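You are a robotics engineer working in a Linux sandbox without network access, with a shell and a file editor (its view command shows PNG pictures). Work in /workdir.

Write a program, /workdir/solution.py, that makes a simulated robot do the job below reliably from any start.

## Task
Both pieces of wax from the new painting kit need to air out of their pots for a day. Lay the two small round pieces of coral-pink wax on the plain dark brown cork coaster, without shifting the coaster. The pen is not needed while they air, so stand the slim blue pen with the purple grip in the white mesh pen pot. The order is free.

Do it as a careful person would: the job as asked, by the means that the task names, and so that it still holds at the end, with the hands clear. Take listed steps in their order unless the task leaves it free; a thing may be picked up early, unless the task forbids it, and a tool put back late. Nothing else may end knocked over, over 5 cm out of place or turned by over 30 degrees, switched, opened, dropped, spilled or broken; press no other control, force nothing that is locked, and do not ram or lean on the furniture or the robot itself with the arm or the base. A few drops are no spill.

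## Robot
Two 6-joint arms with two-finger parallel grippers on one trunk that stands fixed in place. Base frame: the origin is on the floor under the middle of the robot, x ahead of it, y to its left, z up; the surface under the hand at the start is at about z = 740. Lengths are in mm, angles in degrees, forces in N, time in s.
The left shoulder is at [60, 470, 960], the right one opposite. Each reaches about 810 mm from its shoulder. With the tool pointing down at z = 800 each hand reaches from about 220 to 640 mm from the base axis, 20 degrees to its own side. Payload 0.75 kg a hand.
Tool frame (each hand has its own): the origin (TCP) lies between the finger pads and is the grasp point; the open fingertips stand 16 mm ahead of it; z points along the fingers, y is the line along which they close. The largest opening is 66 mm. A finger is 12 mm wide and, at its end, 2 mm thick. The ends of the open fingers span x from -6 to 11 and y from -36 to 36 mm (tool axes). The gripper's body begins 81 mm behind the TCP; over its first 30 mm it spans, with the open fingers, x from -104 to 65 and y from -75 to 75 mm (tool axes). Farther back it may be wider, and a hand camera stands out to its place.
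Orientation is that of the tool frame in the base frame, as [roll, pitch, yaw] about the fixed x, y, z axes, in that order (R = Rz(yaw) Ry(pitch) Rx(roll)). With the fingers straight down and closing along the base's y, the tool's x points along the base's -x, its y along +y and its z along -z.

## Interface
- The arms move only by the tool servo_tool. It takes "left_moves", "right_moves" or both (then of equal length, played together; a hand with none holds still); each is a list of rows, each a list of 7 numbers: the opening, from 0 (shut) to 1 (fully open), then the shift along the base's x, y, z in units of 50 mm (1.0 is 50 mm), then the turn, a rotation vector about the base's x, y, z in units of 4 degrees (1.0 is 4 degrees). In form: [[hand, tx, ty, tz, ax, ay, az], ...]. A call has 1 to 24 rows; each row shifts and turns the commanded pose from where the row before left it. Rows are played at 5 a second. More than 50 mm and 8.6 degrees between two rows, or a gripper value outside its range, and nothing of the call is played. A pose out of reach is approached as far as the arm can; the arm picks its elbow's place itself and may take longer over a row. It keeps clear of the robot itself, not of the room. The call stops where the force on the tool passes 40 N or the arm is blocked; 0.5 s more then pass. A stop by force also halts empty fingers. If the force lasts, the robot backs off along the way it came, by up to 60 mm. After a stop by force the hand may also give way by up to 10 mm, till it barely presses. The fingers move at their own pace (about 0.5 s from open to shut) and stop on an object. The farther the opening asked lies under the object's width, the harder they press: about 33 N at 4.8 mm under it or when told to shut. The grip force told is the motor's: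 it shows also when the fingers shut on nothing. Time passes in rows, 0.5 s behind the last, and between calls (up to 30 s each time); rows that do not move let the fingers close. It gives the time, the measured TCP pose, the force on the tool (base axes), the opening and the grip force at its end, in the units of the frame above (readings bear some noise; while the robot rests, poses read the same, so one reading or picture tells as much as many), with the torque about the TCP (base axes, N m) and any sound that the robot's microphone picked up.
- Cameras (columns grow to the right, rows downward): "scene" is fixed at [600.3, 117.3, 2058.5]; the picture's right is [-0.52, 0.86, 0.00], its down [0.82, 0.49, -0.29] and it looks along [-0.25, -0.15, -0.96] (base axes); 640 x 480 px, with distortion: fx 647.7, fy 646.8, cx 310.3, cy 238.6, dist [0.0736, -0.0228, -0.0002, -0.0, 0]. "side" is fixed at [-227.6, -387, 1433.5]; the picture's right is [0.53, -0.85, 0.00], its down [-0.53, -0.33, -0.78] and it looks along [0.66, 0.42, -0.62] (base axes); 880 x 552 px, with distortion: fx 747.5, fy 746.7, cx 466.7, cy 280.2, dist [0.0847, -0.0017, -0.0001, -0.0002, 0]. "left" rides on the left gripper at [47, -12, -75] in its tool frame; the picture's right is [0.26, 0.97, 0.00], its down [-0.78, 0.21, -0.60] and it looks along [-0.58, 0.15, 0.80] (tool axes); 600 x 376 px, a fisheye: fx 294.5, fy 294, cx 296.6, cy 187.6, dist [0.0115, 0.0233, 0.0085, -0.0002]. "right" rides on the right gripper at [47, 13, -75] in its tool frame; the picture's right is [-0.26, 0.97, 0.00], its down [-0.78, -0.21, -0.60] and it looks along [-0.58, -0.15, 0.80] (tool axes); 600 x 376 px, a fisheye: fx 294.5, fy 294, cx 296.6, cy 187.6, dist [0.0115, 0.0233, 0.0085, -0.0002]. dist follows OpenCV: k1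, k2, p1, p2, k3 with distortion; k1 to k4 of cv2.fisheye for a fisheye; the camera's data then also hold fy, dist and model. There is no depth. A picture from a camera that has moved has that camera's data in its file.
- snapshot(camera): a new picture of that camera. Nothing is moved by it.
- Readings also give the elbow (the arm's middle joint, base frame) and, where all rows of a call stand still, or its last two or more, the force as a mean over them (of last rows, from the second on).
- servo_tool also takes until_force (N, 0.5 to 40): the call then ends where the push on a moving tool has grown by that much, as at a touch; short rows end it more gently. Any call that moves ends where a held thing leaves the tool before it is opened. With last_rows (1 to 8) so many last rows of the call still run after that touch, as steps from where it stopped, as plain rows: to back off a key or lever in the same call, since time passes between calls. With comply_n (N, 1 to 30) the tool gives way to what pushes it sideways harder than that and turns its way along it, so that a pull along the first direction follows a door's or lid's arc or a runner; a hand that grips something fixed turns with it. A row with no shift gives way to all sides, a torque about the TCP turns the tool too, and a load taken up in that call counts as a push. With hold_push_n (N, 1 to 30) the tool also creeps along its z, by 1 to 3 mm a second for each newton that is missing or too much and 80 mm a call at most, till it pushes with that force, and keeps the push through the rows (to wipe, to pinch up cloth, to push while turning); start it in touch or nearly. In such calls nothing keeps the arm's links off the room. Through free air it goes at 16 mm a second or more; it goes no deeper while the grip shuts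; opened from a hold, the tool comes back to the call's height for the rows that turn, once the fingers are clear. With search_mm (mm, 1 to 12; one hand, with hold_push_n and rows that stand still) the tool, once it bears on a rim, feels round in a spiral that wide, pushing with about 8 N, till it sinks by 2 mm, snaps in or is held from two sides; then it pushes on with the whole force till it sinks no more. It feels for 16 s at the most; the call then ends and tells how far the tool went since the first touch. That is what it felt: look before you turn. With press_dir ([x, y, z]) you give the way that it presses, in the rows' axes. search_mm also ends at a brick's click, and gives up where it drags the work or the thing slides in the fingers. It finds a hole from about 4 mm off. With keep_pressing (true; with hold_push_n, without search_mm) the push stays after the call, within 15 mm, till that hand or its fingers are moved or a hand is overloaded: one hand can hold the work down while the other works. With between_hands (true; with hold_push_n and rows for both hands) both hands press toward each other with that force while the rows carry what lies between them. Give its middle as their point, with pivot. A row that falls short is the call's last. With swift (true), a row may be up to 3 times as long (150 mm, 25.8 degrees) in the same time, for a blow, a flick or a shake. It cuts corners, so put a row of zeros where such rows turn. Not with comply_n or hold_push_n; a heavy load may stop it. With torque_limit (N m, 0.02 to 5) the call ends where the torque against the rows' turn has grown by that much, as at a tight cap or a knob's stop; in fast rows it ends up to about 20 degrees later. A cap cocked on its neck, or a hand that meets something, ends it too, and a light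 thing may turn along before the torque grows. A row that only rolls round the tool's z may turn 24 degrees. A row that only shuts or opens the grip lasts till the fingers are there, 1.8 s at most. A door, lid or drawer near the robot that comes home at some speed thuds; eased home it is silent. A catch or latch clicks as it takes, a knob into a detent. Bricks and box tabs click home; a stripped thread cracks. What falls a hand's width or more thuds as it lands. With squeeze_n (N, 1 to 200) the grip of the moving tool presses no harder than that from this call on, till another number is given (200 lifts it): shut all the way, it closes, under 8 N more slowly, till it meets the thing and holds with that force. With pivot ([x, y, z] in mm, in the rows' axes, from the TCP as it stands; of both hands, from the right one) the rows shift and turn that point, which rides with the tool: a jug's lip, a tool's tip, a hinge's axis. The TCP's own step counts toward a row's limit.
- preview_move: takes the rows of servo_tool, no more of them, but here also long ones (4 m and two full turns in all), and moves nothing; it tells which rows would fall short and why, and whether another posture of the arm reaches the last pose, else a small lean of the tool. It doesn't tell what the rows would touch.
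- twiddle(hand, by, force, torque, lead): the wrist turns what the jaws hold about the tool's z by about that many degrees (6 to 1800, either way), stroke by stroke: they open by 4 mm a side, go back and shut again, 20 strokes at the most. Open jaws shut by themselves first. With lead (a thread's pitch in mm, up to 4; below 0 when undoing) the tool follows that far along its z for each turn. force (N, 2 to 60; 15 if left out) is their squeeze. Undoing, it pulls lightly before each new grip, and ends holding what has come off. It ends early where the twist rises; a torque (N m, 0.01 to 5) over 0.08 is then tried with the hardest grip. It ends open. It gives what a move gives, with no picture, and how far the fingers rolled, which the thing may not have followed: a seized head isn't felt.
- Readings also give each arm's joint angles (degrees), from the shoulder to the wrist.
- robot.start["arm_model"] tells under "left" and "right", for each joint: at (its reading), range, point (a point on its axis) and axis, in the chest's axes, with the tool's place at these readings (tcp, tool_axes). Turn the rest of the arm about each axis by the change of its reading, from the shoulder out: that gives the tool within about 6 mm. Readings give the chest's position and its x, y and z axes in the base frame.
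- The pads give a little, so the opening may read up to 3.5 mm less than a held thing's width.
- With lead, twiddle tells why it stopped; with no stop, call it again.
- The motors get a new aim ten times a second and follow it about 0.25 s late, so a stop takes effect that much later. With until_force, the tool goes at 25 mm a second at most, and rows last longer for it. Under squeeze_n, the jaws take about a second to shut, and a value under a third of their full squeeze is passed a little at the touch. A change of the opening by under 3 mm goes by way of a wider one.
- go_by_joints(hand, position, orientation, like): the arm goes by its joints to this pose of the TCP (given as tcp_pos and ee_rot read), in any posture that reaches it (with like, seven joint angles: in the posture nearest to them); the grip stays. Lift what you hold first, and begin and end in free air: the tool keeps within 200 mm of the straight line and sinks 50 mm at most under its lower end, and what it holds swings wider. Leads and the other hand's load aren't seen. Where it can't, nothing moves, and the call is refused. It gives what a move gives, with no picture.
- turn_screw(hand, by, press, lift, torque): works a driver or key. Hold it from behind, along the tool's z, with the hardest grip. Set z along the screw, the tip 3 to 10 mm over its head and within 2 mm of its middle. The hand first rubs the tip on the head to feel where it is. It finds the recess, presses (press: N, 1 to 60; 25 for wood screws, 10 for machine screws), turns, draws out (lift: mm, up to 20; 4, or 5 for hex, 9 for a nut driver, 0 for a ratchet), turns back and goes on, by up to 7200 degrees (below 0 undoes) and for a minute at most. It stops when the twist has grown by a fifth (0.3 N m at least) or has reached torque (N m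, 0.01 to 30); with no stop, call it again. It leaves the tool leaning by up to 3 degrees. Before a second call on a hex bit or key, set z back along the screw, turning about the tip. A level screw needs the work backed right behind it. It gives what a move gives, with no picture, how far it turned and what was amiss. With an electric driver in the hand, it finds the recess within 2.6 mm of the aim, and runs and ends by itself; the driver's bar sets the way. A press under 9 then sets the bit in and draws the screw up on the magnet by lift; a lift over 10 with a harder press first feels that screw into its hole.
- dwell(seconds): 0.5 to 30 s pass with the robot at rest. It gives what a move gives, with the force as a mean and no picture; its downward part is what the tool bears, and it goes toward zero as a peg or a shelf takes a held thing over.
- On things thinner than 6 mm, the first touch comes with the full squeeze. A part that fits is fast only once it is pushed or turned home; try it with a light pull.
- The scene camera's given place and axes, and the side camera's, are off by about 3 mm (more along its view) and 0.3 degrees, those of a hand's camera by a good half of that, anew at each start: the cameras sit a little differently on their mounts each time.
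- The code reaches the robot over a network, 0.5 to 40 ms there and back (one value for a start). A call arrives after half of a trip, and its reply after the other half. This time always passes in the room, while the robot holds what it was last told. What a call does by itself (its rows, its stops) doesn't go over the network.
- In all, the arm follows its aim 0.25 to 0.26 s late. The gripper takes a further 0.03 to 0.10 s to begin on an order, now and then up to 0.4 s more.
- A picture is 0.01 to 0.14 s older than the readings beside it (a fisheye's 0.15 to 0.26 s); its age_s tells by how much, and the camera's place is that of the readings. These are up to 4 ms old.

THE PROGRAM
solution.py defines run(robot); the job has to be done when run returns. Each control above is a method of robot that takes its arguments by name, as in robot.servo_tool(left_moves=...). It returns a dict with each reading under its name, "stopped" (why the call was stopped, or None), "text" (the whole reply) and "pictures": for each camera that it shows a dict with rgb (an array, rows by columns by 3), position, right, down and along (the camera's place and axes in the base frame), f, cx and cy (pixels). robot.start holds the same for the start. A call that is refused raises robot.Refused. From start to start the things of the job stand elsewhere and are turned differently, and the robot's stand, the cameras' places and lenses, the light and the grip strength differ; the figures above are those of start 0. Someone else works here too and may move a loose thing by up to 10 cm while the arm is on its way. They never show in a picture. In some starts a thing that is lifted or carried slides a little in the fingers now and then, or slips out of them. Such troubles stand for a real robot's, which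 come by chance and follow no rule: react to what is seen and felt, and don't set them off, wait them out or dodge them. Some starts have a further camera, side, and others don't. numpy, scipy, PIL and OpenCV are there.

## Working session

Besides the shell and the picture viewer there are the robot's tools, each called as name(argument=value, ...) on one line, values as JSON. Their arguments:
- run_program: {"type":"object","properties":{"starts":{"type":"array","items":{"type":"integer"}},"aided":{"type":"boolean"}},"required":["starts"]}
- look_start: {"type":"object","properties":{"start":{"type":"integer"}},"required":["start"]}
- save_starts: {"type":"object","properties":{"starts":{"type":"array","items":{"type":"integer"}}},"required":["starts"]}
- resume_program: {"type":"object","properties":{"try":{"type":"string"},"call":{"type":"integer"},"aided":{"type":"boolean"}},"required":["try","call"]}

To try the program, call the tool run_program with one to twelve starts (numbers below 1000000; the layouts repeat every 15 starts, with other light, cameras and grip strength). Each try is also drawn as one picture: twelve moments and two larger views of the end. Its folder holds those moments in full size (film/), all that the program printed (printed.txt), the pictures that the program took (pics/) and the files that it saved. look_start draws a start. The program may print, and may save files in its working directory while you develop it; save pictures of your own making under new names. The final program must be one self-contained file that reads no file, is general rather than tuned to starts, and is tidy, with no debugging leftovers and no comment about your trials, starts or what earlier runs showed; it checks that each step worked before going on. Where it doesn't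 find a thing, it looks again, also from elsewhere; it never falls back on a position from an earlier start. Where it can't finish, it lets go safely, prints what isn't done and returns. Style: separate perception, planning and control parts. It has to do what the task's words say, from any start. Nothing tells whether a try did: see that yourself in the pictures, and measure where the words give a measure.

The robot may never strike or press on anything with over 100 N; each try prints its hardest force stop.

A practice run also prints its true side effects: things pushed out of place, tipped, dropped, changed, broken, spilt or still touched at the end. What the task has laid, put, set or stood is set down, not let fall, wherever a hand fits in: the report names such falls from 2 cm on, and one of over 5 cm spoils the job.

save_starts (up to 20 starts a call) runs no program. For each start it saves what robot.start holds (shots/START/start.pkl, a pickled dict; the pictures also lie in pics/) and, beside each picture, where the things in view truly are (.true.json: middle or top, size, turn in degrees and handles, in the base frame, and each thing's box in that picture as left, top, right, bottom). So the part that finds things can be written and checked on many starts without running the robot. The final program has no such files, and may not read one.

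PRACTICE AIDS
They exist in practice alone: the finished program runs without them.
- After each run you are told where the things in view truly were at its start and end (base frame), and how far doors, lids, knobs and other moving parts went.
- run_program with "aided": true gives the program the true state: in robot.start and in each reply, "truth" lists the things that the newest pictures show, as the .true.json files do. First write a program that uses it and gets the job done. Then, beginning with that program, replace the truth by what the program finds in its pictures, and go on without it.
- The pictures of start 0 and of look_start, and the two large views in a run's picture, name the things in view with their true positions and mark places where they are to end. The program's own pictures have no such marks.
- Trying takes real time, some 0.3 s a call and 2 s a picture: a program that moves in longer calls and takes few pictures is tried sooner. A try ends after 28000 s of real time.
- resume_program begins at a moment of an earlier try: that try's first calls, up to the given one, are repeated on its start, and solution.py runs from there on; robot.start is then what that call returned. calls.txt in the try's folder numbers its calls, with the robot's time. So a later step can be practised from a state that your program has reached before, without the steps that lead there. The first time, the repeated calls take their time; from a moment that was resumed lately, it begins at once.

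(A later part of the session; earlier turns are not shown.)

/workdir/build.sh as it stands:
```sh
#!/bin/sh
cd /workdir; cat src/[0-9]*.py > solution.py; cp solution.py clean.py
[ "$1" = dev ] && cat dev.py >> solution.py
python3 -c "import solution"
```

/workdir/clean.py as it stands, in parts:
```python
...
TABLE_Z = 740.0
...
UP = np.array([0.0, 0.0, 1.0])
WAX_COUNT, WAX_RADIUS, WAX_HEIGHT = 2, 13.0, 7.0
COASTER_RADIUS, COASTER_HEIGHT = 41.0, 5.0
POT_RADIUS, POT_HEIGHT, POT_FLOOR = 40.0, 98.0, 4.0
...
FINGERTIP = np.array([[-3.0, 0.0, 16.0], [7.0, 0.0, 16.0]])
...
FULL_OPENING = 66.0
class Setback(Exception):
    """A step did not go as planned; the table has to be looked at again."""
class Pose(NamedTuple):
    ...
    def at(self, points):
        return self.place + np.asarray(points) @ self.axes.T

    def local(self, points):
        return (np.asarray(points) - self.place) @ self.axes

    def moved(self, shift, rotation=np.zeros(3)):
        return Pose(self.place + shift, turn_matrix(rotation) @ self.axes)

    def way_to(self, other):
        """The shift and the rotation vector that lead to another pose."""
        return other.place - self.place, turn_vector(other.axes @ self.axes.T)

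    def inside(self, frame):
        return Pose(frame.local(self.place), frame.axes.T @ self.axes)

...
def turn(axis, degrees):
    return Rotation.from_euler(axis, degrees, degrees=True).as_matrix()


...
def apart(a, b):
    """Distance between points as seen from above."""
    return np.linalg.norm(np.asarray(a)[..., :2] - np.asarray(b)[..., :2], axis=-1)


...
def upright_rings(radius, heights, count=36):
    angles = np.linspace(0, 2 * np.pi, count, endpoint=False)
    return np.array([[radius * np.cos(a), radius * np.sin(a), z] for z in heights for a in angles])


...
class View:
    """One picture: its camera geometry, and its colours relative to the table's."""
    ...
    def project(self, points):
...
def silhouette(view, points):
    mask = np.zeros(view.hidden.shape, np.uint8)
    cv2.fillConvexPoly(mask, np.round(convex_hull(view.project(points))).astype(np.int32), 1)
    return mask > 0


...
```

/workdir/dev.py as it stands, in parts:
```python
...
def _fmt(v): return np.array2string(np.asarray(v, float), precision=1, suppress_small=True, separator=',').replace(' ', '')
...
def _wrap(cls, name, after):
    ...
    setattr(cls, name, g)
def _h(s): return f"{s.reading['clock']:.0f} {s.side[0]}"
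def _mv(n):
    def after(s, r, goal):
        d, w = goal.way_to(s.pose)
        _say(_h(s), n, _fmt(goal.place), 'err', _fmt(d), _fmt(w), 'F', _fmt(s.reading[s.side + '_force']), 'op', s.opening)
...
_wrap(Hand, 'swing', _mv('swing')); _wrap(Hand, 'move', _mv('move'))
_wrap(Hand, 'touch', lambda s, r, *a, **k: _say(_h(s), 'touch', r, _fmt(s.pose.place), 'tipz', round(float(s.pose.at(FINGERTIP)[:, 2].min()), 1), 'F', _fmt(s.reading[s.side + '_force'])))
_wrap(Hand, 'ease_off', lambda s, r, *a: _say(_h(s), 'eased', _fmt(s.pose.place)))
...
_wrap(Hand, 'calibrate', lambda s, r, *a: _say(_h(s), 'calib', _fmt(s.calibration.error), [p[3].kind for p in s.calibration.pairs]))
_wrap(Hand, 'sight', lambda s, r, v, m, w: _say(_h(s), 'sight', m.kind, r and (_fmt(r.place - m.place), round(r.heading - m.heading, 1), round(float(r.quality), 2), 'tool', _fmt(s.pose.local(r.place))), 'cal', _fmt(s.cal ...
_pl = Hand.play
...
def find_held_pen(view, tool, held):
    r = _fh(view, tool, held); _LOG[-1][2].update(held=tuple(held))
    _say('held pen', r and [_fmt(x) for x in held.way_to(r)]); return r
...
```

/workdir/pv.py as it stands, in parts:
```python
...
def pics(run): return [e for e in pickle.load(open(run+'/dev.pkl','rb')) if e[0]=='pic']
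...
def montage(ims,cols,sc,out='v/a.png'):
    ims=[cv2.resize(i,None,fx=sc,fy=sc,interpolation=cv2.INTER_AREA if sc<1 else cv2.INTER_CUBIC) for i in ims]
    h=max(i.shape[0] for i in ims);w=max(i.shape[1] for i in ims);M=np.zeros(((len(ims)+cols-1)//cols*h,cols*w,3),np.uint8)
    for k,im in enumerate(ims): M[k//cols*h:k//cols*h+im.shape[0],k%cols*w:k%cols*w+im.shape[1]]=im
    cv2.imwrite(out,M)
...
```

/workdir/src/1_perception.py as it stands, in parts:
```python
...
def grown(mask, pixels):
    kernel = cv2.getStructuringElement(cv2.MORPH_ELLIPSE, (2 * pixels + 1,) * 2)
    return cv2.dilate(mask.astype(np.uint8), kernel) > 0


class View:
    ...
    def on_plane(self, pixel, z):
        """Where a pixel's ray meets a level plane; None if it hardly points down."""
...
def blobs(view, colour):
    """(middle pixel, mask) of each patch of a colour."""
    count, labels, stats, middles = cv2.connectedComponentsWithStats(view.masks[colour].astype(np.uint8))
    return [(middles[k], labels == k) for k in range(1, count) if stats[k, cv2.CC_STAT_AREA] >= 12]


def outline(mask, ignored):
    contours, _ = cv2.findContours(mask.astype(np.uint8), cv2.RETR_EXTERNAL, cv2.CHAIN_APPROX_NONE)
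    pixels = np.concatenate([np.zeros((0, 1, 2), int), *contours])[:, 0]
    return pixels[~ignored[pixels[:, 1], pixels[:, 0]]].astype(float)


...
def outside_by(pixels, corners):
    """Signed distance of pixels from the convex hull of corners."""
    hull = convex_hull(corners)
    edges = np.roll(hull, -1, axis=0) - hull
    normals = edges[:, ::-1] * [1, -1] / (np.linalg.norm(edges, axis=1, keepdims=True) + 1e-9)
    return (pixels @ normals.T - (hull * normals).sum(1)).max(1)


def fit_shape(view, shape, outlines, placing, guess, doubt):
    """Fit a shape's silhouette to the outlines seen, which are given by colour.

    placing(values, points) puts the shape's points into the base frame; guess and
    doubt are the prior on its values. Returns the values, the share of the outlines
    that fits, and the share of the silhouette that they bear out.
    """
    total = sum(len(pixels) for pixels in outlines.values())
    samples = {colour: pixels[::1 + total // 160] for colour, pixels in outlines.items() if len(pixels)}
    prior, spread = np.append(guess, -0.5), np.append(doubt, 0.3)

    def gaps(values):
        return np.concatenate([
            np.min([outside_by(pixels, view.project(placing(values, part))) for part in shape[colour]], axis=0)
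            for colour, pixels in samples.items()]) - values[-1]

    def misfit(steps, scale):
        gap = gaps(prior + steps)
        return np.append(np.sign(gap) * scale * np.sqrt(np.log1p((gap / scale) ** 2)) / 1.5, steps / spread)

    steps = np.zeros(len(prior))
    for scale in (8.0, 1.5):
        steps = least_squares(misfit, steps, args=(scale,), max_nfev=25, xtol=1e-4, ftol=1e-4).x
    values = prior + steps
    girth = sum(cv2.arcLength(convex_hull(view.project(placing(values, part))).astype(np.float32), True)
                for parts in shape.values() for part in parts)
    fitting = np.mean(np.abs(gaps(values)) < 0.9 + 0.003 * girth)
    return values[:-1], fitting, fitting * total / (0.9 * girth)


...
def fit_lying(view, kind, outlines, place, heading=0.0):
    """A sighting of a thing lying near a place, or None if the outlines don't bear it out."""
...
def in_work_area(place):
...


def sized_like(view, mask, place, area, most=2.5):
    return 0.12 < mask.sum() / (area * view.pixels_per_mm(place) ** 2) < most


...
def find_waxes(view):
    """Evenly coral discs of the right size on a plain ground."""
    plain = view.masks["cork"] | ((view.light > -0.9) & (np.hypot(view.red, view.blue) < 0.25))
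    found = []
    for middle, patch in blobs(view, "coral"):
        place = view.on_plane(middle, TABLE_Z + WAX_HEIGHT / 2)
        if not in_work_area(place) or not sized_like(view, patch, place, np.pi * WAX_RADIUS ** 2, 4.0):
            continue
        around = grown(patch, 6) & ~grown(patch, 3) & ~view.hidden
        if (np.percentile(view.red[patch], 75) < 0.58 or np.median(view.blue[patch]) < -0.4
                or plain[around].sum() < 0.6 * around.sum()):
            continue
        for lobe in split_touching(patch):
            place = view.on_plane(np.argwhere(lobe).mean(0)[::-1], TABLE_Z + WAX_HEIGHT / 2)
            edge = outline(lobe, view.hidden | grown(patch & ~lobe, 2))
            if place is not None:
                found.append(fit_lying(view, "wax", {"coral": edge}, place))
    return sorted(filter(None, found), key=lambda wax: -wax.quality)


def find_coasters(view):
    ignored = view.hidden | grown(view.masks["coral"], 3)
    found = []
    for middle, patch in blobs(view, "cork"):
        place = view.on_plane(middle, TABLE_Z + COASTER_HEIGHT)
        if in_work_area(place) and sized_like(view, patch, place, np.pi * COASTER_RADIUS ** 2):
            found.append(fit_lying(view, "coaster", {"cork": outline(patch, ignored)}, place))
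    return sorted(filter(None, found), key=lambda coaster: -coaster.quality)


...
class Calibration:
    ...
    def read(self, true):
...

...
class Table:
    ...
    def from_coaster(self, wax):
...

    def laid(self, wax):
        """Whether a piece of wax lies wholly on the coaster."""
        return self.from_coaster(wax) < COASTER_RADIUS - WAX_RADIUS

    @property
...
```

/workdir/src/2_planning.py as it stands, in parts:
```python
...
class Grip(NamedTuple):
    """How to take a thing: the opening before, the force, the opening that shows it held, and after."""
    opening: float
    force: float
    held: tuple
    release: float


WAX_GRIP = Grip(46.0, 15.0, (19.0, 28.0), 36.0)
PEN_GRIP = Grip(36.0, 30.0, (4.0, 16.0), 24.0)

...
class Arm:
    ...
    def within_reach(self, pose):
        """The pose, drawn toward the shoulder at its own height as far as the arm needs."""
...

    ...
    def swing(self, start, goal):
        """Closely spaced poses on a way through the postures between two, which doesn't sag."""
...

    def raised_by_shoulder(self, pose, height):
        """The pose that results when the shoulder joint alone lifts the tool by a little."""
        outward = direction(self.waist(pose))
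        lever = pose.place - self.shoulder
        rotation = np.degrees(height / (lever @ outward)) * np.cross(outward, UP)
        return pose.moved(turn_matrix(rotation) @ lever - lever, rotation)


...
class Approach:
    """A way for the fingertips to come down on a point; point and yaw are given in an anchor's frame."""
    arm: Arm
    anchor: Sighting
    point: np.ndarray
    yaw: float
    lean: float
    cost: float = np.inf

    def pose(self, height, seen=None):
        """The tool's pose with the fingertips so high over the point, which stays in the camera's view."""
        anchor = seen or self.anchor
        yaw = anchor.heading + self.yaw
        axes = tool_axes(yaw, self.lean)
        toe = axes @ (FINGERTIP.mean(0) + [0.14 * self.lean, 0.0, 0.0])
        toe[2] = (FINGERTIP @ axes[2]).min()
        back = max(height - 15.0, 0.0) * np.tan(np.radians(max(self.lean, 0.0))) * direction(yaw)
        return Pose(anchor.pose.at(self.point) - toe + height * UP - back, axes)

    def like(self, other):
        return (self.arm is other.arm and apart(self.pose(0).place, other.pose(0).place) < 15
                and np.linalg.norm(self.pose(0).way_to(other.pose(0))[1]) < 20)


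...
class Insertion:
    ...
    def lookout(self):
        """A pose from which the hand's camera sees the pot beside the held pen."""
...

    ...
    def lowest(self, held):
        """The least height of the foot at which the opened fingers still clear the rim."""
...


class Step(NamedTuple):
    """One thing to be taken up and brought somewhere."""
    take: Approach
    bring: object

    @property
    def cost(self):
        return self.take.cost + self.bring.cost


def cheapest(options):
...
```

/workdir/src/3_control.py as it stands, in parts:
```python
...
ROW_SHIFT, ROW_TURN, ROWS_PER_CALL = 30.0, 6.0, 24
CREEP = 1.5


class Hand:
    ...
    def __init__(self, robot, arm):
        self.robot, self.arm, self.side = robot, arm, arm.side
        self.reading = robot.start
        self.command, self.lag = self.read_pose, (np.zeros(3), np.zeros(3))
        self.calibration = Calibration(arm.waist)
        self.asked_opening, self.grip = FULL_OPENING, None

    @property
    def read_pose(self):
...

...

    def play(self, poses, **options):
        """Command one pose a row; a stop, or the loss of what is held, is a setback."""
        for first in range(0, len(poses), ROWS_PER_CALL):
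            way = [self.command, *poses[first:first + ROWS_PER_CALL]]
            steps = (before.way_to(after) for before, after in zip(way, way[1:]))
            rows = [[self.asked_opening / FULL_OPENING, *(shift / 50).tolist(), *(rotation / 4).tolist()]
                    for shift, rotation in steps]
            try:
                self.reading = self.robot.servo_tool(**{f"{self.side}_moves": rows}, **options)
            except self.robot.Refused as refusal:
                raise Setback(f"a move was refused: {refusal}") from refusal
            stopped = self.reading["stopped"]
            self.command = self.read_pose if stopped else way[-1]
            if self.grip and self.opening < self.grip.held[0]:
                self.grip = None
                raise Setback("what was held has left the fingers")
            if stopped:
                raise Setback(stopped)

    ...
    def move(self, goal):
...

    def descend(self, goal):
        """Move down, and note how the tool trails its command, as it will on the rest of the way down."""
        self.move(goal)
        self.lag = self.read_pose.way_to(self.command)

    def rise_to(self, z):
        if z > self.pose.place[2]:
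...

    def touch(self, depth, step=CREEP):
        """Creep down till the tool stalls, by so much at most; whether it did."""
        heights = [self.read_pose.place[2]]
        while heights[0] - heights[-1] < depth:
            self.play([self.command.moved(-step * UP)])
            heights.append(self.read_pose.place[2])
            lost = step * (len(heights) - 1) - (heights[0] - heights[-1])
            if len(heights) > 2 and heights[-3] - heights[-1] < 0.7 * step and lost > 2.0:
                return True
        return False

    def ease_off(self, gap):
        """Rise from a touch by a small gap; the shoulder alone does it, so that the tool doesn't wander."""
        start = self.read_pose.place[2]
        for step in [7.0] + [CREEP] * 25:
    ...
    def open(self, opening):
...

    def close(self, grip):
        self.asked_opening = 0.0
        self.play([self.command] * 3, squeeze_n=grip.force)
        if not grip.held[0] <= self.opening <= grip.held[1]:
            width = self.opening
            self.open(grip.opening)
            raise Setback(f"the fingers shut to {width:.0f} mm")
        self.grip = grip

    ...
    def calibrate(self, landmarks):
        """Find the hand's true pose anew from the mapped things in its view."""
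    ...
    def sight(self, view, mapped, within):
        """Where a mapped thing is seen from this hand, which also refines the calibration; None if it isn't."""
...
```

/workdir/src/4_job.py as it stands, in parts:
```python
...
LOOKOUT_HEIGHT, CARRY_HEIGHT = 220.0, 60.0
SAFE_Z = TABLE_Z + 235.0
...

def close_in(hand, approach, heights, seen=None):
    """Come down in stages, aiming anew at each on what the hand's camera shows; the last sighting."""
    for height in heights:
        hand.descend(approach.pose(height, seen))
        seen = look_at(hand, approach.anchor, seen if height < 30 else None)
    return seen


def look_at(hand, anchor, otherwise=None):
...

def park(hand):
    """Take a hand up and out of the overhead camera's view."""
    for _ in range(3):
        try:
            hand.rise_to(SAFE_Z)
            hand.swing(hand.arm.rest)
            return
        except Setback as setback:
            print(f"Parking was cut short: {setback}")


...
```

View /workdir/v/a.png

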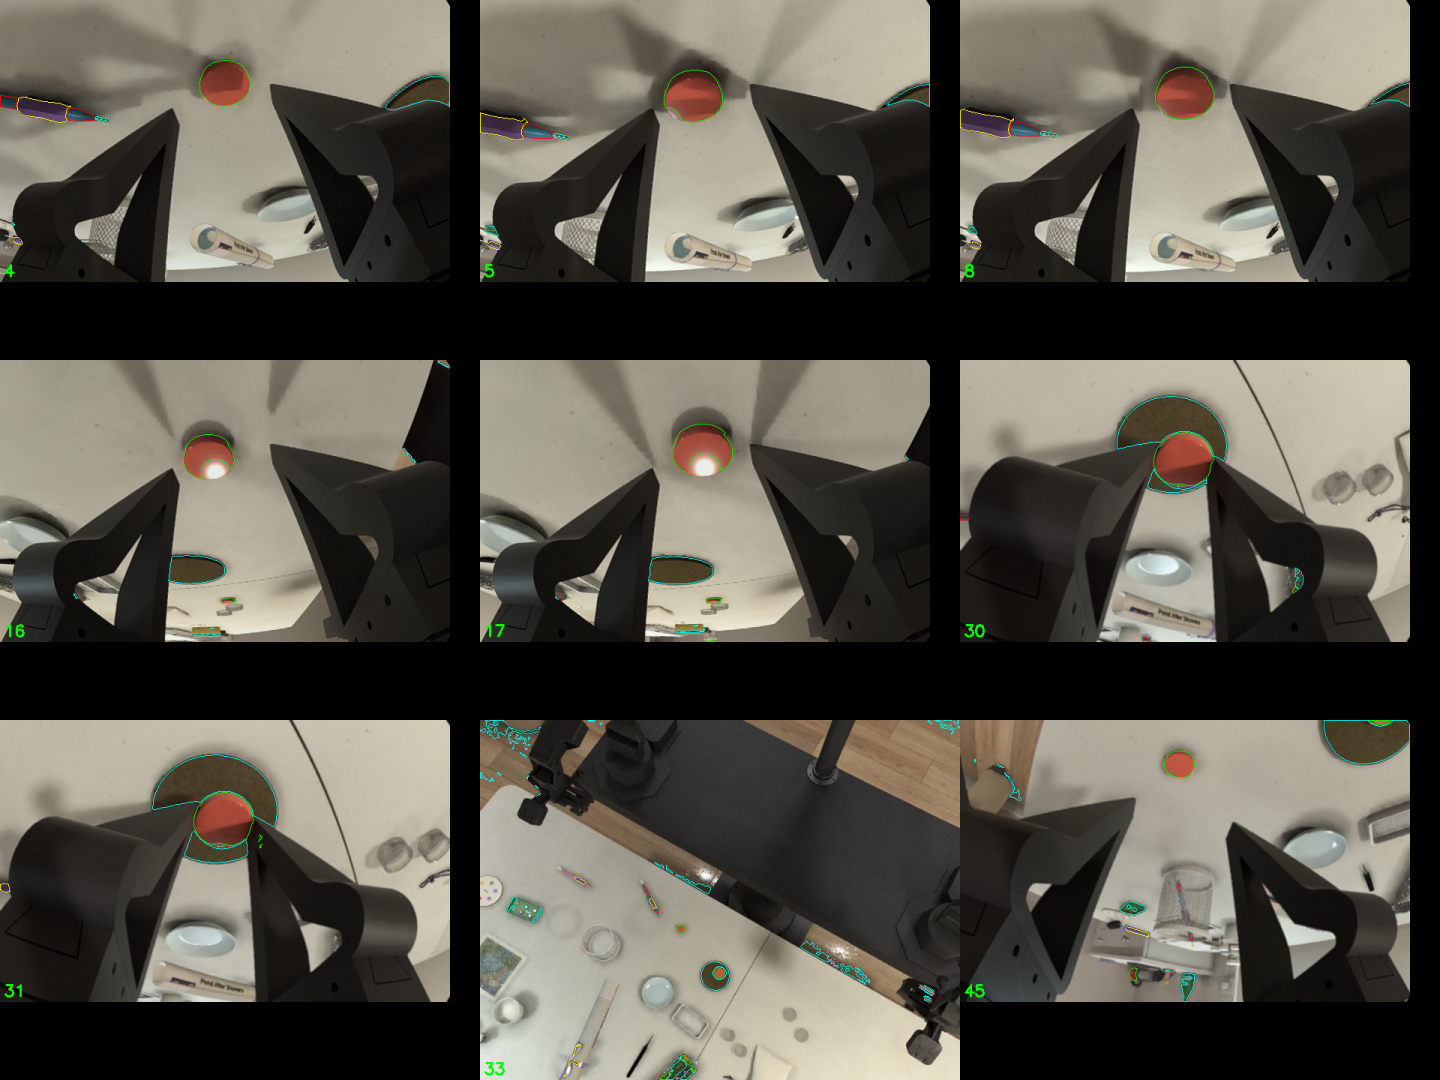

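```bash
cd /workdir && python3 - <<'E'
def sub(f,*pairs):
    p=open(f).read()
    for a,b in pairs:
        assert a in p,(f,a)
        p=p.replace(a,b)
    open(f,'w').write(p)
sub('src/1_perception.py',
('''def fit_shape(view,''','''def round_outline(mask, ignored):
    """The outline of a convex thing, without the bites that glare or things in front take out of it."""
    pixels = outline(mask, ignored)
    return pixels[outside_by(pixels, np.argwhere(mask)[:, ::-1]) > -1.5]


def fit_shape(view,'''),
('''    plain = view.masks["cork"] | ((view.light > -0.9) & (np.hypot(view.red, view.blue) < 0.25))
''','''    plain = view.masks["cork"] | (np.hypot(view.red, view.blue) < 0.25)
'''),
("edge = outline(lobe, view.hidden","edge = round_outline(lobe, view.hidden"),
('''    ignored = view.hidden | grown(view.masks["coral"], 3)
    found = []
    for middle, patch in blobs(view, "cork"):
        place = view.on_plane(middle, TABLE_Z + COASTER_HEIGHT)
        if in_work_area(place) and sized_like(view, patch, place, np.pi * COASTER_RADIUS ** 2):
            found.append(fit_lying(view, "coaster", {"cork": outline(patch, ignored)}, place))
''','''    """Dark brown discs of the right size, which fingers and wax may cut into several patches."""
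    ignored = view.hidden | grown(view.masks["coral"], 3)
    area = np.pi * COASTER_RADIUS ** 2
    patches = [(view.on_plane(middle, TABLE_Z + COASTER_HEIGHT), patch) for middle, patch in blobs(view, "cork")]
    patches = [(place, patch) for place, patch in patches
               if in_work_area(place) and sized_like(view, patch, place, area, least=0.03)]
    found = []
    for place, patch in patches:
        if sized_like(view, patch, place, area):
            whole = np.any([other for at, other in patches if apart(at, place) < 1.6 * COASTER_RADIUS], axis=0)
            found.append(fit_lying(view, "coaster", {"cork": round_outline(whole, ignored)}, place))
'''),
('''def sized_like(view, mask, place, area, most=2.5):
    return 0.12 <''','''def sized_like(view, mask, place, area, least=0.12, most=2.5):
    return least <'''),
("np.pi * WAX_RADIUS ** 2, 4.0)","np.pi * WAX_RADIUS ** 2, most=4.0)"),
('''        return self.from_coaster(wax) < COASTER_RADIUS - WAX_RADIUS
''','''        return bool(self.from_coaster(wax) < COASTER_RADIUS - WAX_RADIUS)
'''),
)
sub('src/2_planning.py',
('''    lean: float
    cost: float = np.inf

    def pose(self, height, seen=None):
        """The tool's pose with the fingertips so high over the point, which stays in the camera's view."""
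''','''    lean: float
    cost: float = np.inf
    load: np.ndarray = None

    def pose(self, height, seen=None):
        """The tool's pose with the fingertips or the load so high over the point, which stays in view."""
'''),
('''        toe = axes @ (FINGERTIP.mean(0) + [0.14 * self.lean, 0.0, 0.0])
        toe[2] = (FINGERTIP @ axes[2]).min()
''','''        if self.load is None:
            toe = axes @ (FINGERTIP.mean(0) + [0.12 * self.lean, 0.0, 0.0])
            toe[2] = (FINGERTIP @ axes[2]).min()
        else:
            toe = axes @ self.load
'''),
('''    """A way for the fingertips to come down on a point; point and yaw are given in an anchor's frame."""
''','''    """A way for the hand to come down on a point.

    Point and yaw are given in an anchor's frame. The load, if any, is the place
    in the tool frame that is to meet the point instead of the fingertips.
    """
'''),
("when the shoulder joint alone lifts the tool by a little","when the shoulder joint alone lifts or lowers the tool a little"),
)
sub('src/3_control.py',
("self.asked_opening, self.grip = FULL_OPENING, None\n","self.friction = []\n        self.asked_opening, self.grip, self.held = FULL_OPENING, None, None\n"),
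('''    def play(self''','''    @property
    def push(self):
        return self.reading[f"{self.side}_force"][2]

    def play(self'''),
('''        self.lag = self.read_pose.way_to(self.command)
''','''        self.lag = self.read_pose.way_to(self.command)
        self.friction = [*self.friction[-2:], self.push]
'''),
('''    def touch(self, depth, step=CREEP):
        """Creep down till the tool stalls, by so much at most; whether it did."""
        heights = [self.read_pose.place[2]]
        while heights[0] - heights[-1] < depth:
            self.play([self.command.moved(-step * UP)])
            heights.append(self.read_pose.place[2])
            lost = step * (len(heights) - 1) - (heights[0] - heights[-1])
            if len(heights) > 2 and heights[-3] - heights[-1] < 0.7 * step and lost > 2.0:
                return True
        return False

    def ease_off(self, gap):
        """Rise from a touch by a small gap; the shoulder alone does it, so that the tool doesn't wander."""
''','''    def creep(self, goal, before, beyond=0.0, step=CREEP):
        """Creep down from before a goal to beyond it, unless the tool is borne up; whether it is.

        The shoulder alone moves, so the other joints' friction neither feigns a touch nor drags the tool.
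        """
        self.descend(self.arm.raised_by_shoulder(goal, before))
        heights = [self.pose.place[2]]
        while heights[-1] > goal.place[2] - beyond + step / 2:
            self.play([self.arm.raised_by_shoulder(self.command, -step)])
            heights.append(self.pose.place[2])
            stalled = len(heights) > 2 and heights[-3] - heights[-1] < 0.7 * step
            if stalled and self.push > np.median(self.friction) + TOUCH_FORCE:
                return True
        return False

    def ease_off(self, gap):
        """Rise from a touch by a small gap, by the shoulder alone."""
'''),
("CREEP = 1.5\n","CREEP, TOUCH_FORCE = 1.5, 3.5\n"),
('''    def close(self, grip):
        self.asked_opening = 0.0
''','''    def close(self, grip, thing, point):
        """Grip a thing at a point of it, and note its pose in the tool frame."""
        held = thing.pose.inside(self.pose)
        self.held = held.moved([0.0, -held.at(point)[1], 0.0])
        self.asked_opening = 0.0
'''),
)
p=open('src/4_job.py').read()
a=p.index("def close_in("); b=p.index("def park(")
p=p[:a]+'''def look_at(hand, anchor):
    return anchor if anchor.kind == "spot" else hand.sight(hand.view(), anchor, 30.0)


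def close_in(hand, approach, heights, seen=None):
    """Come down in stages, aiming anew at each on what the hand's camera shows; the last sighting."""
    sightings = [True]
    for height in heights:
        hand.descend(approach.pose(height, seen))
        sightings.append(look_at(hand, approach.anchor))
        if not any(sightings[-2:]):
            raise Setback(f"the {approach.anchor.kind} is not where it was")
        seen = sightings[-1] or seen
    return seen


def take(hand, table, approach, grip):
    """Close the fingers on a lying thing, with their tips just off the table."""
    hand.open(grip.opening)
    hand.swing(approach.pose(LOOKOUT_HEIGHT))
    hand.calibrate(table.landmarks)
    seen, drift = None, np.zeros(3)
    for _ in range(3):
        seen = close_in(hand, approach, (100.0, 50.0, 22.0), seen)
        touched = hand.creep(approach.pose(2.0, seen).moved(-drift), before=7.0, beyond=9.0)
        if touched:
            hand.ease_off(0.7)
        seen = look_at(hand, approach.anchor) or seen
        miss = hand.pose.place - approach.pose(2.0, seen).place
        if touched and np.all(np.abs(turn("z", -seen.heading - approach.yaw) @ miss) < grip.leeway):
            hand.close(grip, seen, approach.point)
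            return
        drift[:2] += np.clip(0.6 * miss[:2], -3.0, 3.0)
        hand.move(approach.pose(140.0, seen))
    raise Setback(f"the fingers don't get round the {approach.anchor.kind}")


def carry_height(table, hand, goal):
    """Low, so that a slip does no harm, unless the pot is by the way."""
    if table.pot is None:
        return CARRY_HEIGHT
    way = np.array([pose.place for pose in hand.arm.swing(hand.pose, hand.arm.within_reach(goal))])
    return CARRY_HEIGHT if apart(way, table.pot.place).min() > POT_RADIUS + 110 else CARRY_HEIGHT + POT_HEIGHT


def set_down(hand, approach, height):
    """Carry what is held at a height to a point, lower it onto that, and let go."""
    hand.rise_to(approach.pose(height).place[2])
    hand.swing(approach.pose(height))
    seen = close_in(hand, approach, (CARRY_HEIGHT - 20.0, 24.0), look_at(hand, approach.anchor))
    if hand.creep(approach.pose(1.0, seen), before=11.0):
        hand.ease_off(0.3)
    hand.open(hand.grip.release)


def lay_wax(hand, table, step):
    take(hand, table, step.take, WAX_GRIP)
    approach = replace(step.bring, load=hand.held.place)
    set_down(hand, approach, carry_height(table, hand, approach.pose(CARRY_HEIGHT)))


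def stand_pen(hand, table, step):
    take(hand, table, step.take, PEN_GRIP)
    insertion = step.bring
    hand.rise_to(SAFE_Z)
    hand.swing(insertion.lookout())
    view = hand.view()
    held = find_held_pen(view, hand.pose, hand.held)
    if held is None:
        raise Setback("the pen has turned in the fingers")
    pot = hand.sight(view, insertion.pot, 30.0)
    if pot is None:
        raise Setback("the pot is not where it was")
    hand.move(insertion.pose(POT_HEIGHT + 50.0, held, pot))
    hand.descend(insertion.pose(POT_HEIGHT + 30.0, held, pot))
    if hand.creep(insertion.pose(POT_HEIGHT - 14.0, held, pot), before=28.0, step=4.0):
        raise Setback("the pen has met the rim")
    hand.descend(insertion.pose(45.0, held, pot))
    if hand.creep(insertion.pose(insertion.lowest(held), held, pot), before=12.0):
        hand.ease_off(0.7)
    hand.open(PEN_GRIP.release)
    hand.move(hand.pose.moved(-45.0 * hand.pose.axes[:, 2] + 20.0 * UP))


def put_back(hand, table, step):
    """Lay whatever is still held where it came from."""
    for _ in range(3):
        if hand.grip is None:
            return
        origin = replace(step.take, anchor=replace(step.take.anchor, kind="spot"), load=hand.held.at(step.take.point))
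        height = LOOKOUT_HEIGHT if hand.grip is PEN_GRIP else carry_height(table, hand, origin.pose(CARRY_HEIGHT))
        try:
            set_down(hand, origin, height)
        except Setback as setback:
            print(f"Putting it back was cut short: {setback}")


'''+p[b:]
open('src/4_job.py','w').write(p)
sub('src/2_planning.py',
('''    """How to take a thing: the opening before, the force, the opening that shows it held, and after."""
    opening: float
    force: float
    held: tuple
    release: float
''','''    """How to take a thing and to let it go."""
    opening: float  # as the fingers come down round it
    leeway: tuple  # how far they may be off: along their faces, across them, and in height
    force: float
    widths: tuple  # between which the opening shows that it is held
    release: float  # the opening that frees it
'''),
("Grip(46.0, 15.0, (19.0, 28.0), 36.0)","Grip(46.0, (3.5, 7.0, 5.5), 15.0, (19.0, 28.0), 36.0)"),
("Grip(36.0, 30.0, (4.0, 16.0), 24.0)","Grip(36.0, (4.0, 6.0, 5.5), 30.0, (4.0, 16.0), 24.0)"))
sub('src/3_control.py',("grip.held[","grip.widths["))
sub('dev.py',("_wrap(Hand, 'touch'","_wrap(Hand, 'creep'"),("round(r.heading - m.heading, 1)","round(float(r.heading - m.heading), 1)"),
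("'tipz', round","'fric', _fmt(s.friction), 'dz', round(float(s.pose.place[2]-a[0].place[2]),1), 'tipz', round"),
("def _h(s)","def _tup(r): return ' '.join(str(x) for x in r) if r else r\ndef _h(s)"),("m.kind, r and (","m.kind, _tup(r and ("),("_fmt(s.pose.local(r.place))), 'cal'","_fmt(s.pose.local(r.place)))), 'cal'"))
E
./build.sh dev; python3 tperc.py scene 0 20 | grep -o "^sc [0-9]*\|[a-z]*!![^)]*)\|wax([^)]*)" | tr '\n' ' ' | sed 's/sc /\nsc /g' | awk '{n=gsub(/wax\(/,"&"); print n, $0}' | cut -c1-150
python3 - <<'E'
import pv,clean as S,numpy as np
P=pv.pics('runs/005_start0')
for k in (5,8,11,15,16,17,20,23): print(k,[(w.place.round(1).tolist(),round(float(w.quality),2)) for w in S.find_waxes(pv.view(P[k]))])
for k in (30,31,32,55,56,57,58): print(k,[(w.place.round(1).tolist(),round(float(w.quality),2)) for w in S.find_coasters(pv.view(P[k]))])
E
```

```text
0 
2 sc 0 wax(4,-3,-0 q0.89) wax(4,-3,-0 q0.89) 
2 sc 1 wax(1,-2,-0 q0.90) wax(1,-2,-0 q0.90) 
2 sc 2 wax(-3,4,-0 q0.91) wax(-2,1,-0 q0.87) 
1 sc 3 wax(-3,-4,-0 q0.87) 
2 sc 4 wax(1,-0,-0 q0.86) wax(1,0,-0 q0.80) 
2 sc 5 wax(-1,1,-0 q0.91) wax(-2,1,-0 q0.85) 
2 sc 6 wax(-6,-1,-0 q0.90) wax(-4,-1,-0 q0.90) 
2 sc 7 wax(-3,3,-0 q0.88) wax(-3,3,-0 q0.88) wax!!(241,245,0 q0.25) 
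2 sc 8 wax(-1,-1,-0 q0.92) wax(-0,-3,-0 q0.89) 
2 sc 9 wax(-2,2,-0 q0.92) wax(-2,2,-0 q0.88) 
2 sc 10 wax(1,-1,-0 q0.86) wax(0,0,-0 q0.85) wax!!(309,-86,0 q0.56) 
2 sc 11 wax(-7,-2,-0 q0.90) wax(-5,-2,-0 q0.88) wax!!(244,-90,0 q0.26) 
2 sc 12 wax(8,-5,-0 q0.87) wax(9,-7,-0 q0.87) wax!!(308,60,0 q0.35) pot!!(12,-8,0 q0.44) 
2 sc 13 wax(-3,-5,-0 q0.90) wax(-3,-6,-0 q0.87) 
2 sc 14 wax(-1,-12,-0 q0.91) wax(-1,-11,-0 q0.87) 
2 sc 15 wax(3,-4,-0 q0.86) wax(3,-5,-0 q0.86) pot!!(242,-94,0 q0.35) 
2 sc 16 wax(-4,-2,-0 q0.92) wax(-3,-3,-0 q0.51) 
2 sc 17 wax(0,5,-0 q0.88) wax(2,4,-0 q0.88) wax!!(319,-141,0 q0.59) 
2 sc 18 wax(6,-6,-0 q0.91) wax(6,-4,-0 q0.87) 
2 sc 19 wax(-6,-7,-0 q0.93) wax(-5,-9,-0 q0.93) 
5 [([375.8, -120.9, 742.0], 0.7)]
8 [([376.3, -120.5, 741.6], 0.75)]
11 [([376.5, -120.5, 741.8], 0.67)]
15 [([427.6, 225.4, 730.5], 0.94), ([376.8, -120.5, 742.1], 0.81)]
16 [([429.8, 227.4, 733.8], 0.98), ([378.2, -120.6, 741.5], 0.74)]
17 [([376.5, -121.4, 742.5], 0.75)]
20 [([377.0, -121.6, 741.8], 0.75)]
23 [([377.9, -120.2, 742.0], 0.75)]
30 [([440.3, 22.4, 740.5], 0.77)]
31 [([439.3, 23.5, 741.1], 0.73)]
32 [([439.6, 24.9, 741.1], 0.72), ([439.6, 24.9, 741.1], 0.72)]
55 [([436.6, 27.1, 740.1], 0.5)]
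56 [([436.4, 26.6, 739.9], 0.49)]
57 [([436.3, 26.8, 740.8], 0.43)]
58 [([438.8, 27.6, 738.8], 0.8)]
```

```bash
cd /workdir && python3 - <<'E'
import pv,clean as S,numpy as np,pickle,cv2
ims=[]
for i in (7,10,11,12,17):
    p=pickle.load(open(f'shots/{i}/start.pkl','rb'))['pictures']['scene']; v=S.View(p)
    for w in S.find_waxes(v)[1:]:
        u=v.project(w.place+[0,0,4]).astype(int); im=cv2.copyMakeBorder(p['rgb'],30,30,30,30,0)[u[1]:u[1]+60,u[0]:u[0]+60,::-1]
        m=S.silhouette(v,w.place+S.upright_rings(10,(3,)))
        print(i,w.place.round(),round(w.quality,2),'red',np.percentile(v.red[m],[10,50,90]).round(2),'blue',np.percentile(v.blue[m],[10,50,90]).round(2),'light',np.percentile(v.light[m],[10,50,90]).round(2))
        ims.append(im.copy())
pv.montage(ims,5,4)
E
```

```text
7 [297. 207. 740.] 0.88 red [0.64 0.73 0.75] blue [-0.16 -0.15 -0.12] light [-0.56 -0.55 -0.52]
7 [682. 211. 740.] 0.25 red [0.58 0.75 0.83] blue [-0.19 -0.14 -0.06] light [-1.29 -1.11 -0.89]
10 [351. -42. 740.] 0.85 red [0.59 0.71 0.76] blue [-0.17 -0.15 -0.13] light [-0.65 -0.64 -0.6 ]
10 [740.  54. 740.] 0.56 red [0.55 0.71 0.85] blue [-0.24 -0.18 -0.1 ] light [-1.27 -1.15 -0.87]
11 [352. -47. 740.] 0.88 red [0.6  0.72 0.77] blue [-0.15 -0.14 -0.1 ] light [-0.72 -0.69 -0.64]
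11 [727. 155. 740.] 0.26 red [0.48 0.74 0.84] blue [-0.2  -0.13  0.  ] light [-1.26 -1.1  -0.72]
12 [438. -46. 740.] 0.87 red [0.56 0.69 0.74] blue [-0.14 -0.13 -0.1 ] light [-0.64 -0.59 -0.56]
12 [703. 202. 740.] 0.35 red [0.03 0.5  0.85] blue [-0.19 -0.08  0.02] light [-1.5  -1.28 -1.14]
17 [376. 303. 740.] 0.88 red [0.64 0.74 0.77] blue [-0.18 -0.16 -0.13] light [-0.53 -0.49 -0.46]
17 [693. 158. 740.] 0.59 red [0.59 0.76 0.85] blue [-0.26 -0.18 -0.12] light [-1.32 -1.17 -1.03]
```

View /workdir/v/a.png

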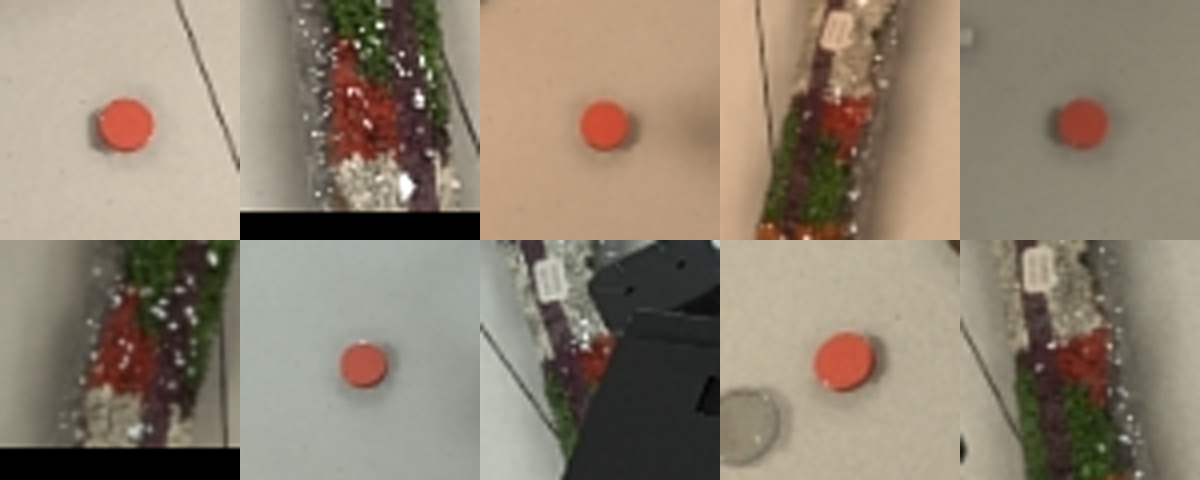

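```bash
cd /workdir && cat > ed.py <<'E'
def sub(f,*pairs):
    p=open(f).read()
    for a,b in pairs:
        assert a in p,(f,a)
        p=p.replace(a,b)
    open(f,'w').write(p)
E
python3 - <<'E'
from ed import sub
sub('src/1_perception.py',
('''    found = []
    for middle, patch in blobs(view, "coral"):''','''    speckle = np.hypot(*np.gradient(view.light))
    found = []
    for middle, patch in blobs(view, "coral"):'''),
('''        if (np.percentile(view.red[patch], 75) < 0.58 or np.median(view.blue[patch]) < -0.4
                or plain[around].sum() < 0.6 * around.sum()):
            continue
''','''        off_colour = np.percentile(view.red[patch], 75) < 0.58 or np.median(view.blue[patch]) < -0.4
        beads = np.median(view.light[patch]) < -0.9 and np.percentile(speckle[patch], 30) > 0.025
        if off_colour or beads or plain[around].sum() < 0.6 * around.sum():
            continue
'''))
E
./build.sh dev; python3 tperc.py scene,right,side 0 20 | grep -o "^.. [0-9]*\|[a-z]*!![^)]*)" | tr '\n' ' '
```

```text
sc 0 sc 1 sc 2 sc 3 sc 4 sc 5 sc 6 sc 7 sc 8 sc 9 sc 10 sc 11 sc 12 pot!!(12,-8,0 q0.44) sc 13 sc 14 sc 15 pot!!(242,-94,0 q0.35) sc 16 sc 17 sc 18 sc 19 ri 0 ri 1 ri 2 ri 3 ri 4 ri 5 ri 6 ri 7 ri 8 ri 9 ri 10 ri 11 ri 12 ri 13 ri 14 ri 15 ri 16 ri 17 ri 18 ri 19 si 0 si 1 si 2 si 3 si 4 si 5 pot!!(2,16,0 q0.42) si 6 si 7 si 8 si 9 si 10 si 11 si 12 si 13 si 14 si 15 si 16 si 17 si 18 si 19 
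```

run_program(starts=[1,2,3,4], aided=true)

```text
start 1: the program ran to its end; ended at 179 s after 186 calls; force stops 0; side effects: none; picture: runs/006_start1/film.png
truly, at the start (base frame, mm): piece of pink wax middle [325.0, 114.0, 743.0], turned 122.0 degrees; round cork coaster middle [422.0, 101.0, 742.0], turned -61.0 degrees; piece of pink wax middle [342.0, -82.0, 743.0], turned 157.0 degrees; blue drill pen middle [276.0, -193.0, 746.0], turned -166.0 degrees; pen pot top [575.0, -232.0, 744.0], turned 15.0 degrees; clear wax pot middle [498.0, 190.0, 747.0], turned -90.0 degrees; lid of the clear wax pot middle [370.0, 300.0, 744.0], turned -90.0 degrees; white drill tray middle [520.0, 85.0, 745.0], turned -96.0 degrees; pen pot middle [575.0, -232.0, 789.0], turned 15.0 degrees; pink drill pen middle [350.0, -400.0, 746.0], turned -90.0 degrees; clear wax pot middle [515.0, 235.0, 747.0], turned -90.0 degrees; small glazed dish middle [502.0, -28.0, 748.0], turned -90.0 degrees; lid of the clear wax pot middle [400.0, 350.0, 744.0], turned -90.0 degrees; red flat-backed gem middle [487.0, -443.0, 744.0], turned -90.0 degrees; multi-placer of the pink drill pen middle [350.0, -460.0, 744.0], turned -90.0 degrees; green flat-backed gem middle [506.0, -446.0, 744.0], turned -90.0 degrees
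truly, at the end (base frame, mm): piece of pink wax middle [401.0, 104.0, 748.0], turned 131.0 degrees; round cork coaster middle [420.0, 103.0, 742.0], turned -61.0 degrees; piece of pink wax middle [438.0, 100.0, 748.0], turned -76.0 degrees; blue drill pen middle [581.0, -234.0, 799.0], turned 157.0 degrees; pen pot top [575.0, -232.0, 744.0], turned 15.0 degrees; multi-placer of the pink drill pen middle [350.0, -460.0, 744.0], turned -90.0 degrees; pink drill pen middle [350.0, -400.0, 746.0], turned -90.0 degrees; lid of the clear wax pot middle [400.0, 350.0, 744.0], turned -90.0 degrees; lid of the clear wax pot middle [370.0, 300.0, 744.0], turned -90.0 degrees; red flat-backed gem middle [487.0, -443.0, 744.0], turned -90.0 degrees; blue flat-backed gem middle [491.0, -470.0, 744.0], turned -90.0 degrees; yellow flat-backed gem middle [494.0, -497.0, 744.0], turned -90.0 degrees; green drill tray middle [500.0, -470.0, 745.0], turned -82.0 degrees; green flat-backed gem middle [506.0, -446.0, 744.0], turned -90.0 degrees; purple flat-backed gem middle [510.0, -473.0, 744.0], turned -90.0 degrees; orange flat-backed gem middle [513.0, -500.0, 744.0], turned -90.0 degrees
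truly, parts that move: upper arm of the tweezers turns from 0 (shut) to 3 (open) degrees: -0 at the start, -0 to -0 on the way, -0 at the end
Setback with the wax: the fingers shut to 0 mm
Not done: the pen not seen in the pot

start 2: the program ran to its end; ended at 205 s after 207 calls; force stops 0; side effects: none; picture: runs/006_start2/film.png
truly, at the start (base frame, mm): piece of pink wax middle [374.0, 299.0, 743.0], turned 139.0 degrees; round cork coaster middle [411.0, 197.0, 742.0], turned -167.0 degrees; piece of pink wax middle [333.0, -136.0, 743.0], turned 169.0 degrees; blue drill pen middle [345.0, -35.0, 746.0], turned -89.0 degrees; pen pot top [482.0, -118.0, 744.0], turned -9.0 degrees; multi-placer of the blue drill pen middle [346.0, -95.0, 744.0], turned -89.0 degrees; pen pot middle [482.0, -118.0, 789.0], turned -9.0 degrees; lid of the clear wax pot middle [370.0, 350.0, 744.0], turned -90.0 degrees; pink drill pen middle [350.0, -350.0, 746.0], turned -90.0 degrees; clear wax pot middle [498.0, 240.0, 747.0], turned -90.0 degrees; clear wax pot middle [515.0, 285.0, 747.0], turned -90.0 degrees; small glazed dish middle [502.0, 22.0, 748.0], turned -90.0 degrees; lid of the clear wax pot middle [400.0, 400.0, 744.0], turned -90.0 degrees; white drill tray middle [520.0, 135.0, 745.0], turned -96.0 degrees; cream drawstring pouch middle [548.0, 378.0, 753.0]; multi-placer of the pink drill pen middle [350.0, -410.0, 744.0], turned -90.0 degrees
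truly, at the end (base frame, mm): piece of pink wax middle [393.0, 210.0, 748.0], turned -156.0 degrees; round cork coaster middle [409.0, 199.0, 742.0], turned -167.0 degrees; piece of pink wax middle [422.0, 189.0, 748.0], turned -64.0 degrees; blue drill pen middle [478.0, -123.0, 791.0], turned -22.0 degrees; pen pot top [482.0, -118.0, 744.0], turned -9.0 degrees; multi-placer of the pink drill pen middle [350.0, -410.0, 744.0], turned -90.0 degrees; pink drill pen middle [350.0, -350.0, 746.0], turned -90.0 degrees; lid of the clear wax pot middle [400.0, 400.0, 744.0], turned -90.0 degrees; lid of the clear wax pot middle [370.0, 350.0, 744.0], turned -90.0 degrees; yellow flat-backed gem middle [494.0, -447.0, 744.0], turned -90.0 degrees; blue flat-backed gem middle [491.0, -420.0, 744.0], turned -90.0 degrees; red flat-backed gem middle [487.0, -393.0, 744.0], turned -90.0 degrees; green drill tray middle [500.0, -420.0, 745.0], turned -82.0 degrees; orange flat-backed gem middle [513.0, -450.0, 744.0], turned -90.0 degrees; purple flat-backed gem middle [510.0, -423.0, 744.0], turned -90.0 degrees; green flat-backed gem middle [506.0, -396.0, 744.0], turned -90.0 degrees
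truly, parts that move: upper arm of the tweezers turns from 0 (shut) to 3 (open) degrees: -0 at the start, -0 to -0 on the way, -0 at the end
Setback with the wax: what was held has left the fingers
Done.

start 3: the program ran to its end; ended at 198 s after 216 calls; force stops 0; side effects: none; picture: runs/006_start3/film.png
truly, at the start (base frame, mm): piece of pink wax middle [350.0, 218.0, 743.0], turned -154.0 degrees; round cork coaster middle [288.0, 60.0, 742.0], turned -172.0 degrees; piece of pink wax middle [358.0, -68.0, 743.0], turned -125.0 degrees; blue drill pen middle [354.0, -299.0, 746.0], turned -7.0 degrees; pen pot top [473.0, -197.0, 744.0], turned -163.0 degrees; pen pot middle [473.0, -197.0, 789.0], turned -163.0 degrees; multi-placer of the blue drill pen middle [414.0, -306.0, 744.0], turned -7.0 degrees; clear wax pot middle [498.0, 190.0, 747.0], turned -90.0 degrees; white drill tray middle [520.0, 85.0, 745.0], turned -96.0 degrees; lid of the clear wax pot middle [370.0, 300.0, 744.0], turned -90.0 degrees; pink drill pen middle [350.0, -400.0, 746.0], turned -90.0 degrees; small glazed dish middle [502.0, -28.0, 748.0], turned -90.0 degrees; clear wax pot middle [515.0, 235.0, 747.0], turned -90.0 degrees; lid of the clear wax pot middle [400.0, 350.0, 744.0], turned -90.0 degrees; multi-placer of the pink drill pen middle [350.0, -460.0, 744.0], turned -90.0 degrees; red flat-backed gem middle [487.0, -443.0, 744.0], turned -90.0 degrees
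truly, at the end (base frame, mm): piece of pink wax middle [287.0, 78.0, 748.0], turned -160.0 degrees; round cork coaster middle [288.0, 60.0, 742.0], turned -172.0 degrees; piece of pink wax middle [288.0, 40.0, 748.0], turned -96.0 degrees; blue drill pen middle [467.0, -208.0, 800.0], turned 129.0 degrees; pen pot top [468.0, -199.0, 744.0], turned -163.0 degrees; multi-placer of the pink drill pen middle [350.0, -460.0, 744.0], turned -90.0 degrees; pink drill pen middle [350.0, -400.0, 746.0], turned -90.0 degrees; lid of the clear wax pot middle [400.0, 350.0, 744.0], turned -90.0 degrees; red flat-backed gem middle [487.0, -443.0, 744.0], turned -90.0 degrees; blue flat-backed gem middle [491.0, -470.0, 744.0], turned -90.0 degrees; lid of the clear wax pot middle [370.0, 300.0, 744.0], turned -90.0 degrees; yellow flat-backed gem middle [494.0, -497.0, 744.0], turned -90.0 degrees; green drill tray middle [500.0, -470.0, 745.0], turned -82.0 degrees; green flat-backed gem middle [506.0, -446.0, 744.0], turned -90.0 degrees; purple flat-backed gem middle [510.0, -473.0, 744.0], turned -90.0 degrees; orange flat-backed gem middle [513.0, -500.0, 744.0], turned -90.0 degrees
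truly, parts that move: upper arm of the tweezers turns from 0 (shut) to 3 (open) degrees: -0 at the start, -0 to -0 on the way, -0 at the end
Setback with the pen: the pen is not where it was
Done.

start 4: the program ran to its end; ended at 256 s after 268 calls; force stops 0; side effects: none; picture: runs/006_start4/film.png
truly, at the start (base frame, mm): piece of pink wax middle [304.0, 285.0, 743.0], turned 120.0 degrees; round cork coaster middle [411.0, 265.0, 742.0], turned -64.0 degrees; piece of pink wax middle [277.0, 40.0, 743.0], turned 40.0 degrees; blue drill pen middle [385.0, -56.0, 746.0], turned -137.0 degrees; pen pot top [592.0, -134.0, 744.0], turned 77.0 degrees; multi-placer of the blue drill pen middle [341.0, -97.0, 744.0], turned -137.0 degrees; pen pot middle [592.0, -134.0, 789.0], turned 77.0 degrees; pink drill pen middle [350.0, -300.0, 746.0], turned -90.0 degrees; small glazed dish middle [502.0, 72.0, 748.0], turned -90.0 degrees; red flat-backed gem middle [487.0, -343.0, 744.0], turned -90.0 degrees; green flat-backed gem middle [506.0, -346.0, 744.0], turned -90.0 degrees; multi-placer of the pink drill pen middle [350.0, -360.0, 744.0], turned -90.0 degrees; blue flat-backed gem middle [491.0, -370.0, 744.0], turned -90.0 degrees; green drill tray middle [500.0, -370.0, 745.0], turned -82.0 degrees; purple flat-backed gem middle [510.0, -373.0, 744.0], turned -90.0 degrees; clear wax pot middle [498.0, 290.0, 747.0], turned -90.0 degrees
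truly, at the end (base frame, mm): piece of pink wax middle [414.0, 287.0, 748.0], turned 7.0 degrees; round cork coaster middle [411.0, 265.0, 742.0], turned -64.0 degrees; piece of pink wax middle [411.0, 251.0, 748.0], turned 58.0 degrees; blue drill pen middle [587.0, -131.0, 790.0], turned -8.0 degrees; lid of the clear wax pot middle [370.0, 400.0, 744.0], turned -90.0 degrees; lid of the clear wax pot middle [400.0, 450.0, 744.0], turned -90.0 degrees; multi-placer of the pink drill pen middle [350.0, -360.0, 744.0], turned -90.0 degrees; pink drill pen middle [350.0, -300.0, 746.0], turned -90.0 degrees; yellow flat-backed gem middle [494.0, -397.0, 744.0], turned -90.0 degrees; gummed plywood gem blank middle [510.0, -495.0, 742.0], turned -90.0 degrees; blue flat-backed gem middle [491.0, -370.0, 744.0], turned -90.0 degrees; cream drawstring pouch middle [548.0, 428.0, 753.0]; orange flat-backed gem middle [513.0, -400.0, 744.0], turned -90.0 degrees; green drill tray middle [500.0, -370.0, 745.0], turned -82.0 degrees; red flat-backed gem middle [487.0, -343.0, 744.0], turned -90.0 degrees; clear wax pot middle [515.0, 335.0, 747.0], turned -90.0 degrees
truly, parts that move: upper arm of the tweezers turns from 0 (shut) to 3 (open) degrees: -0 at the start, -0 to -0 on the way, -0 at the end
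Setback with the wax: the wax is not where it was
Setback with the wax: the fingers don't get round the wax
Setback with the wax: the fingers don't get round the wax
Done.
```

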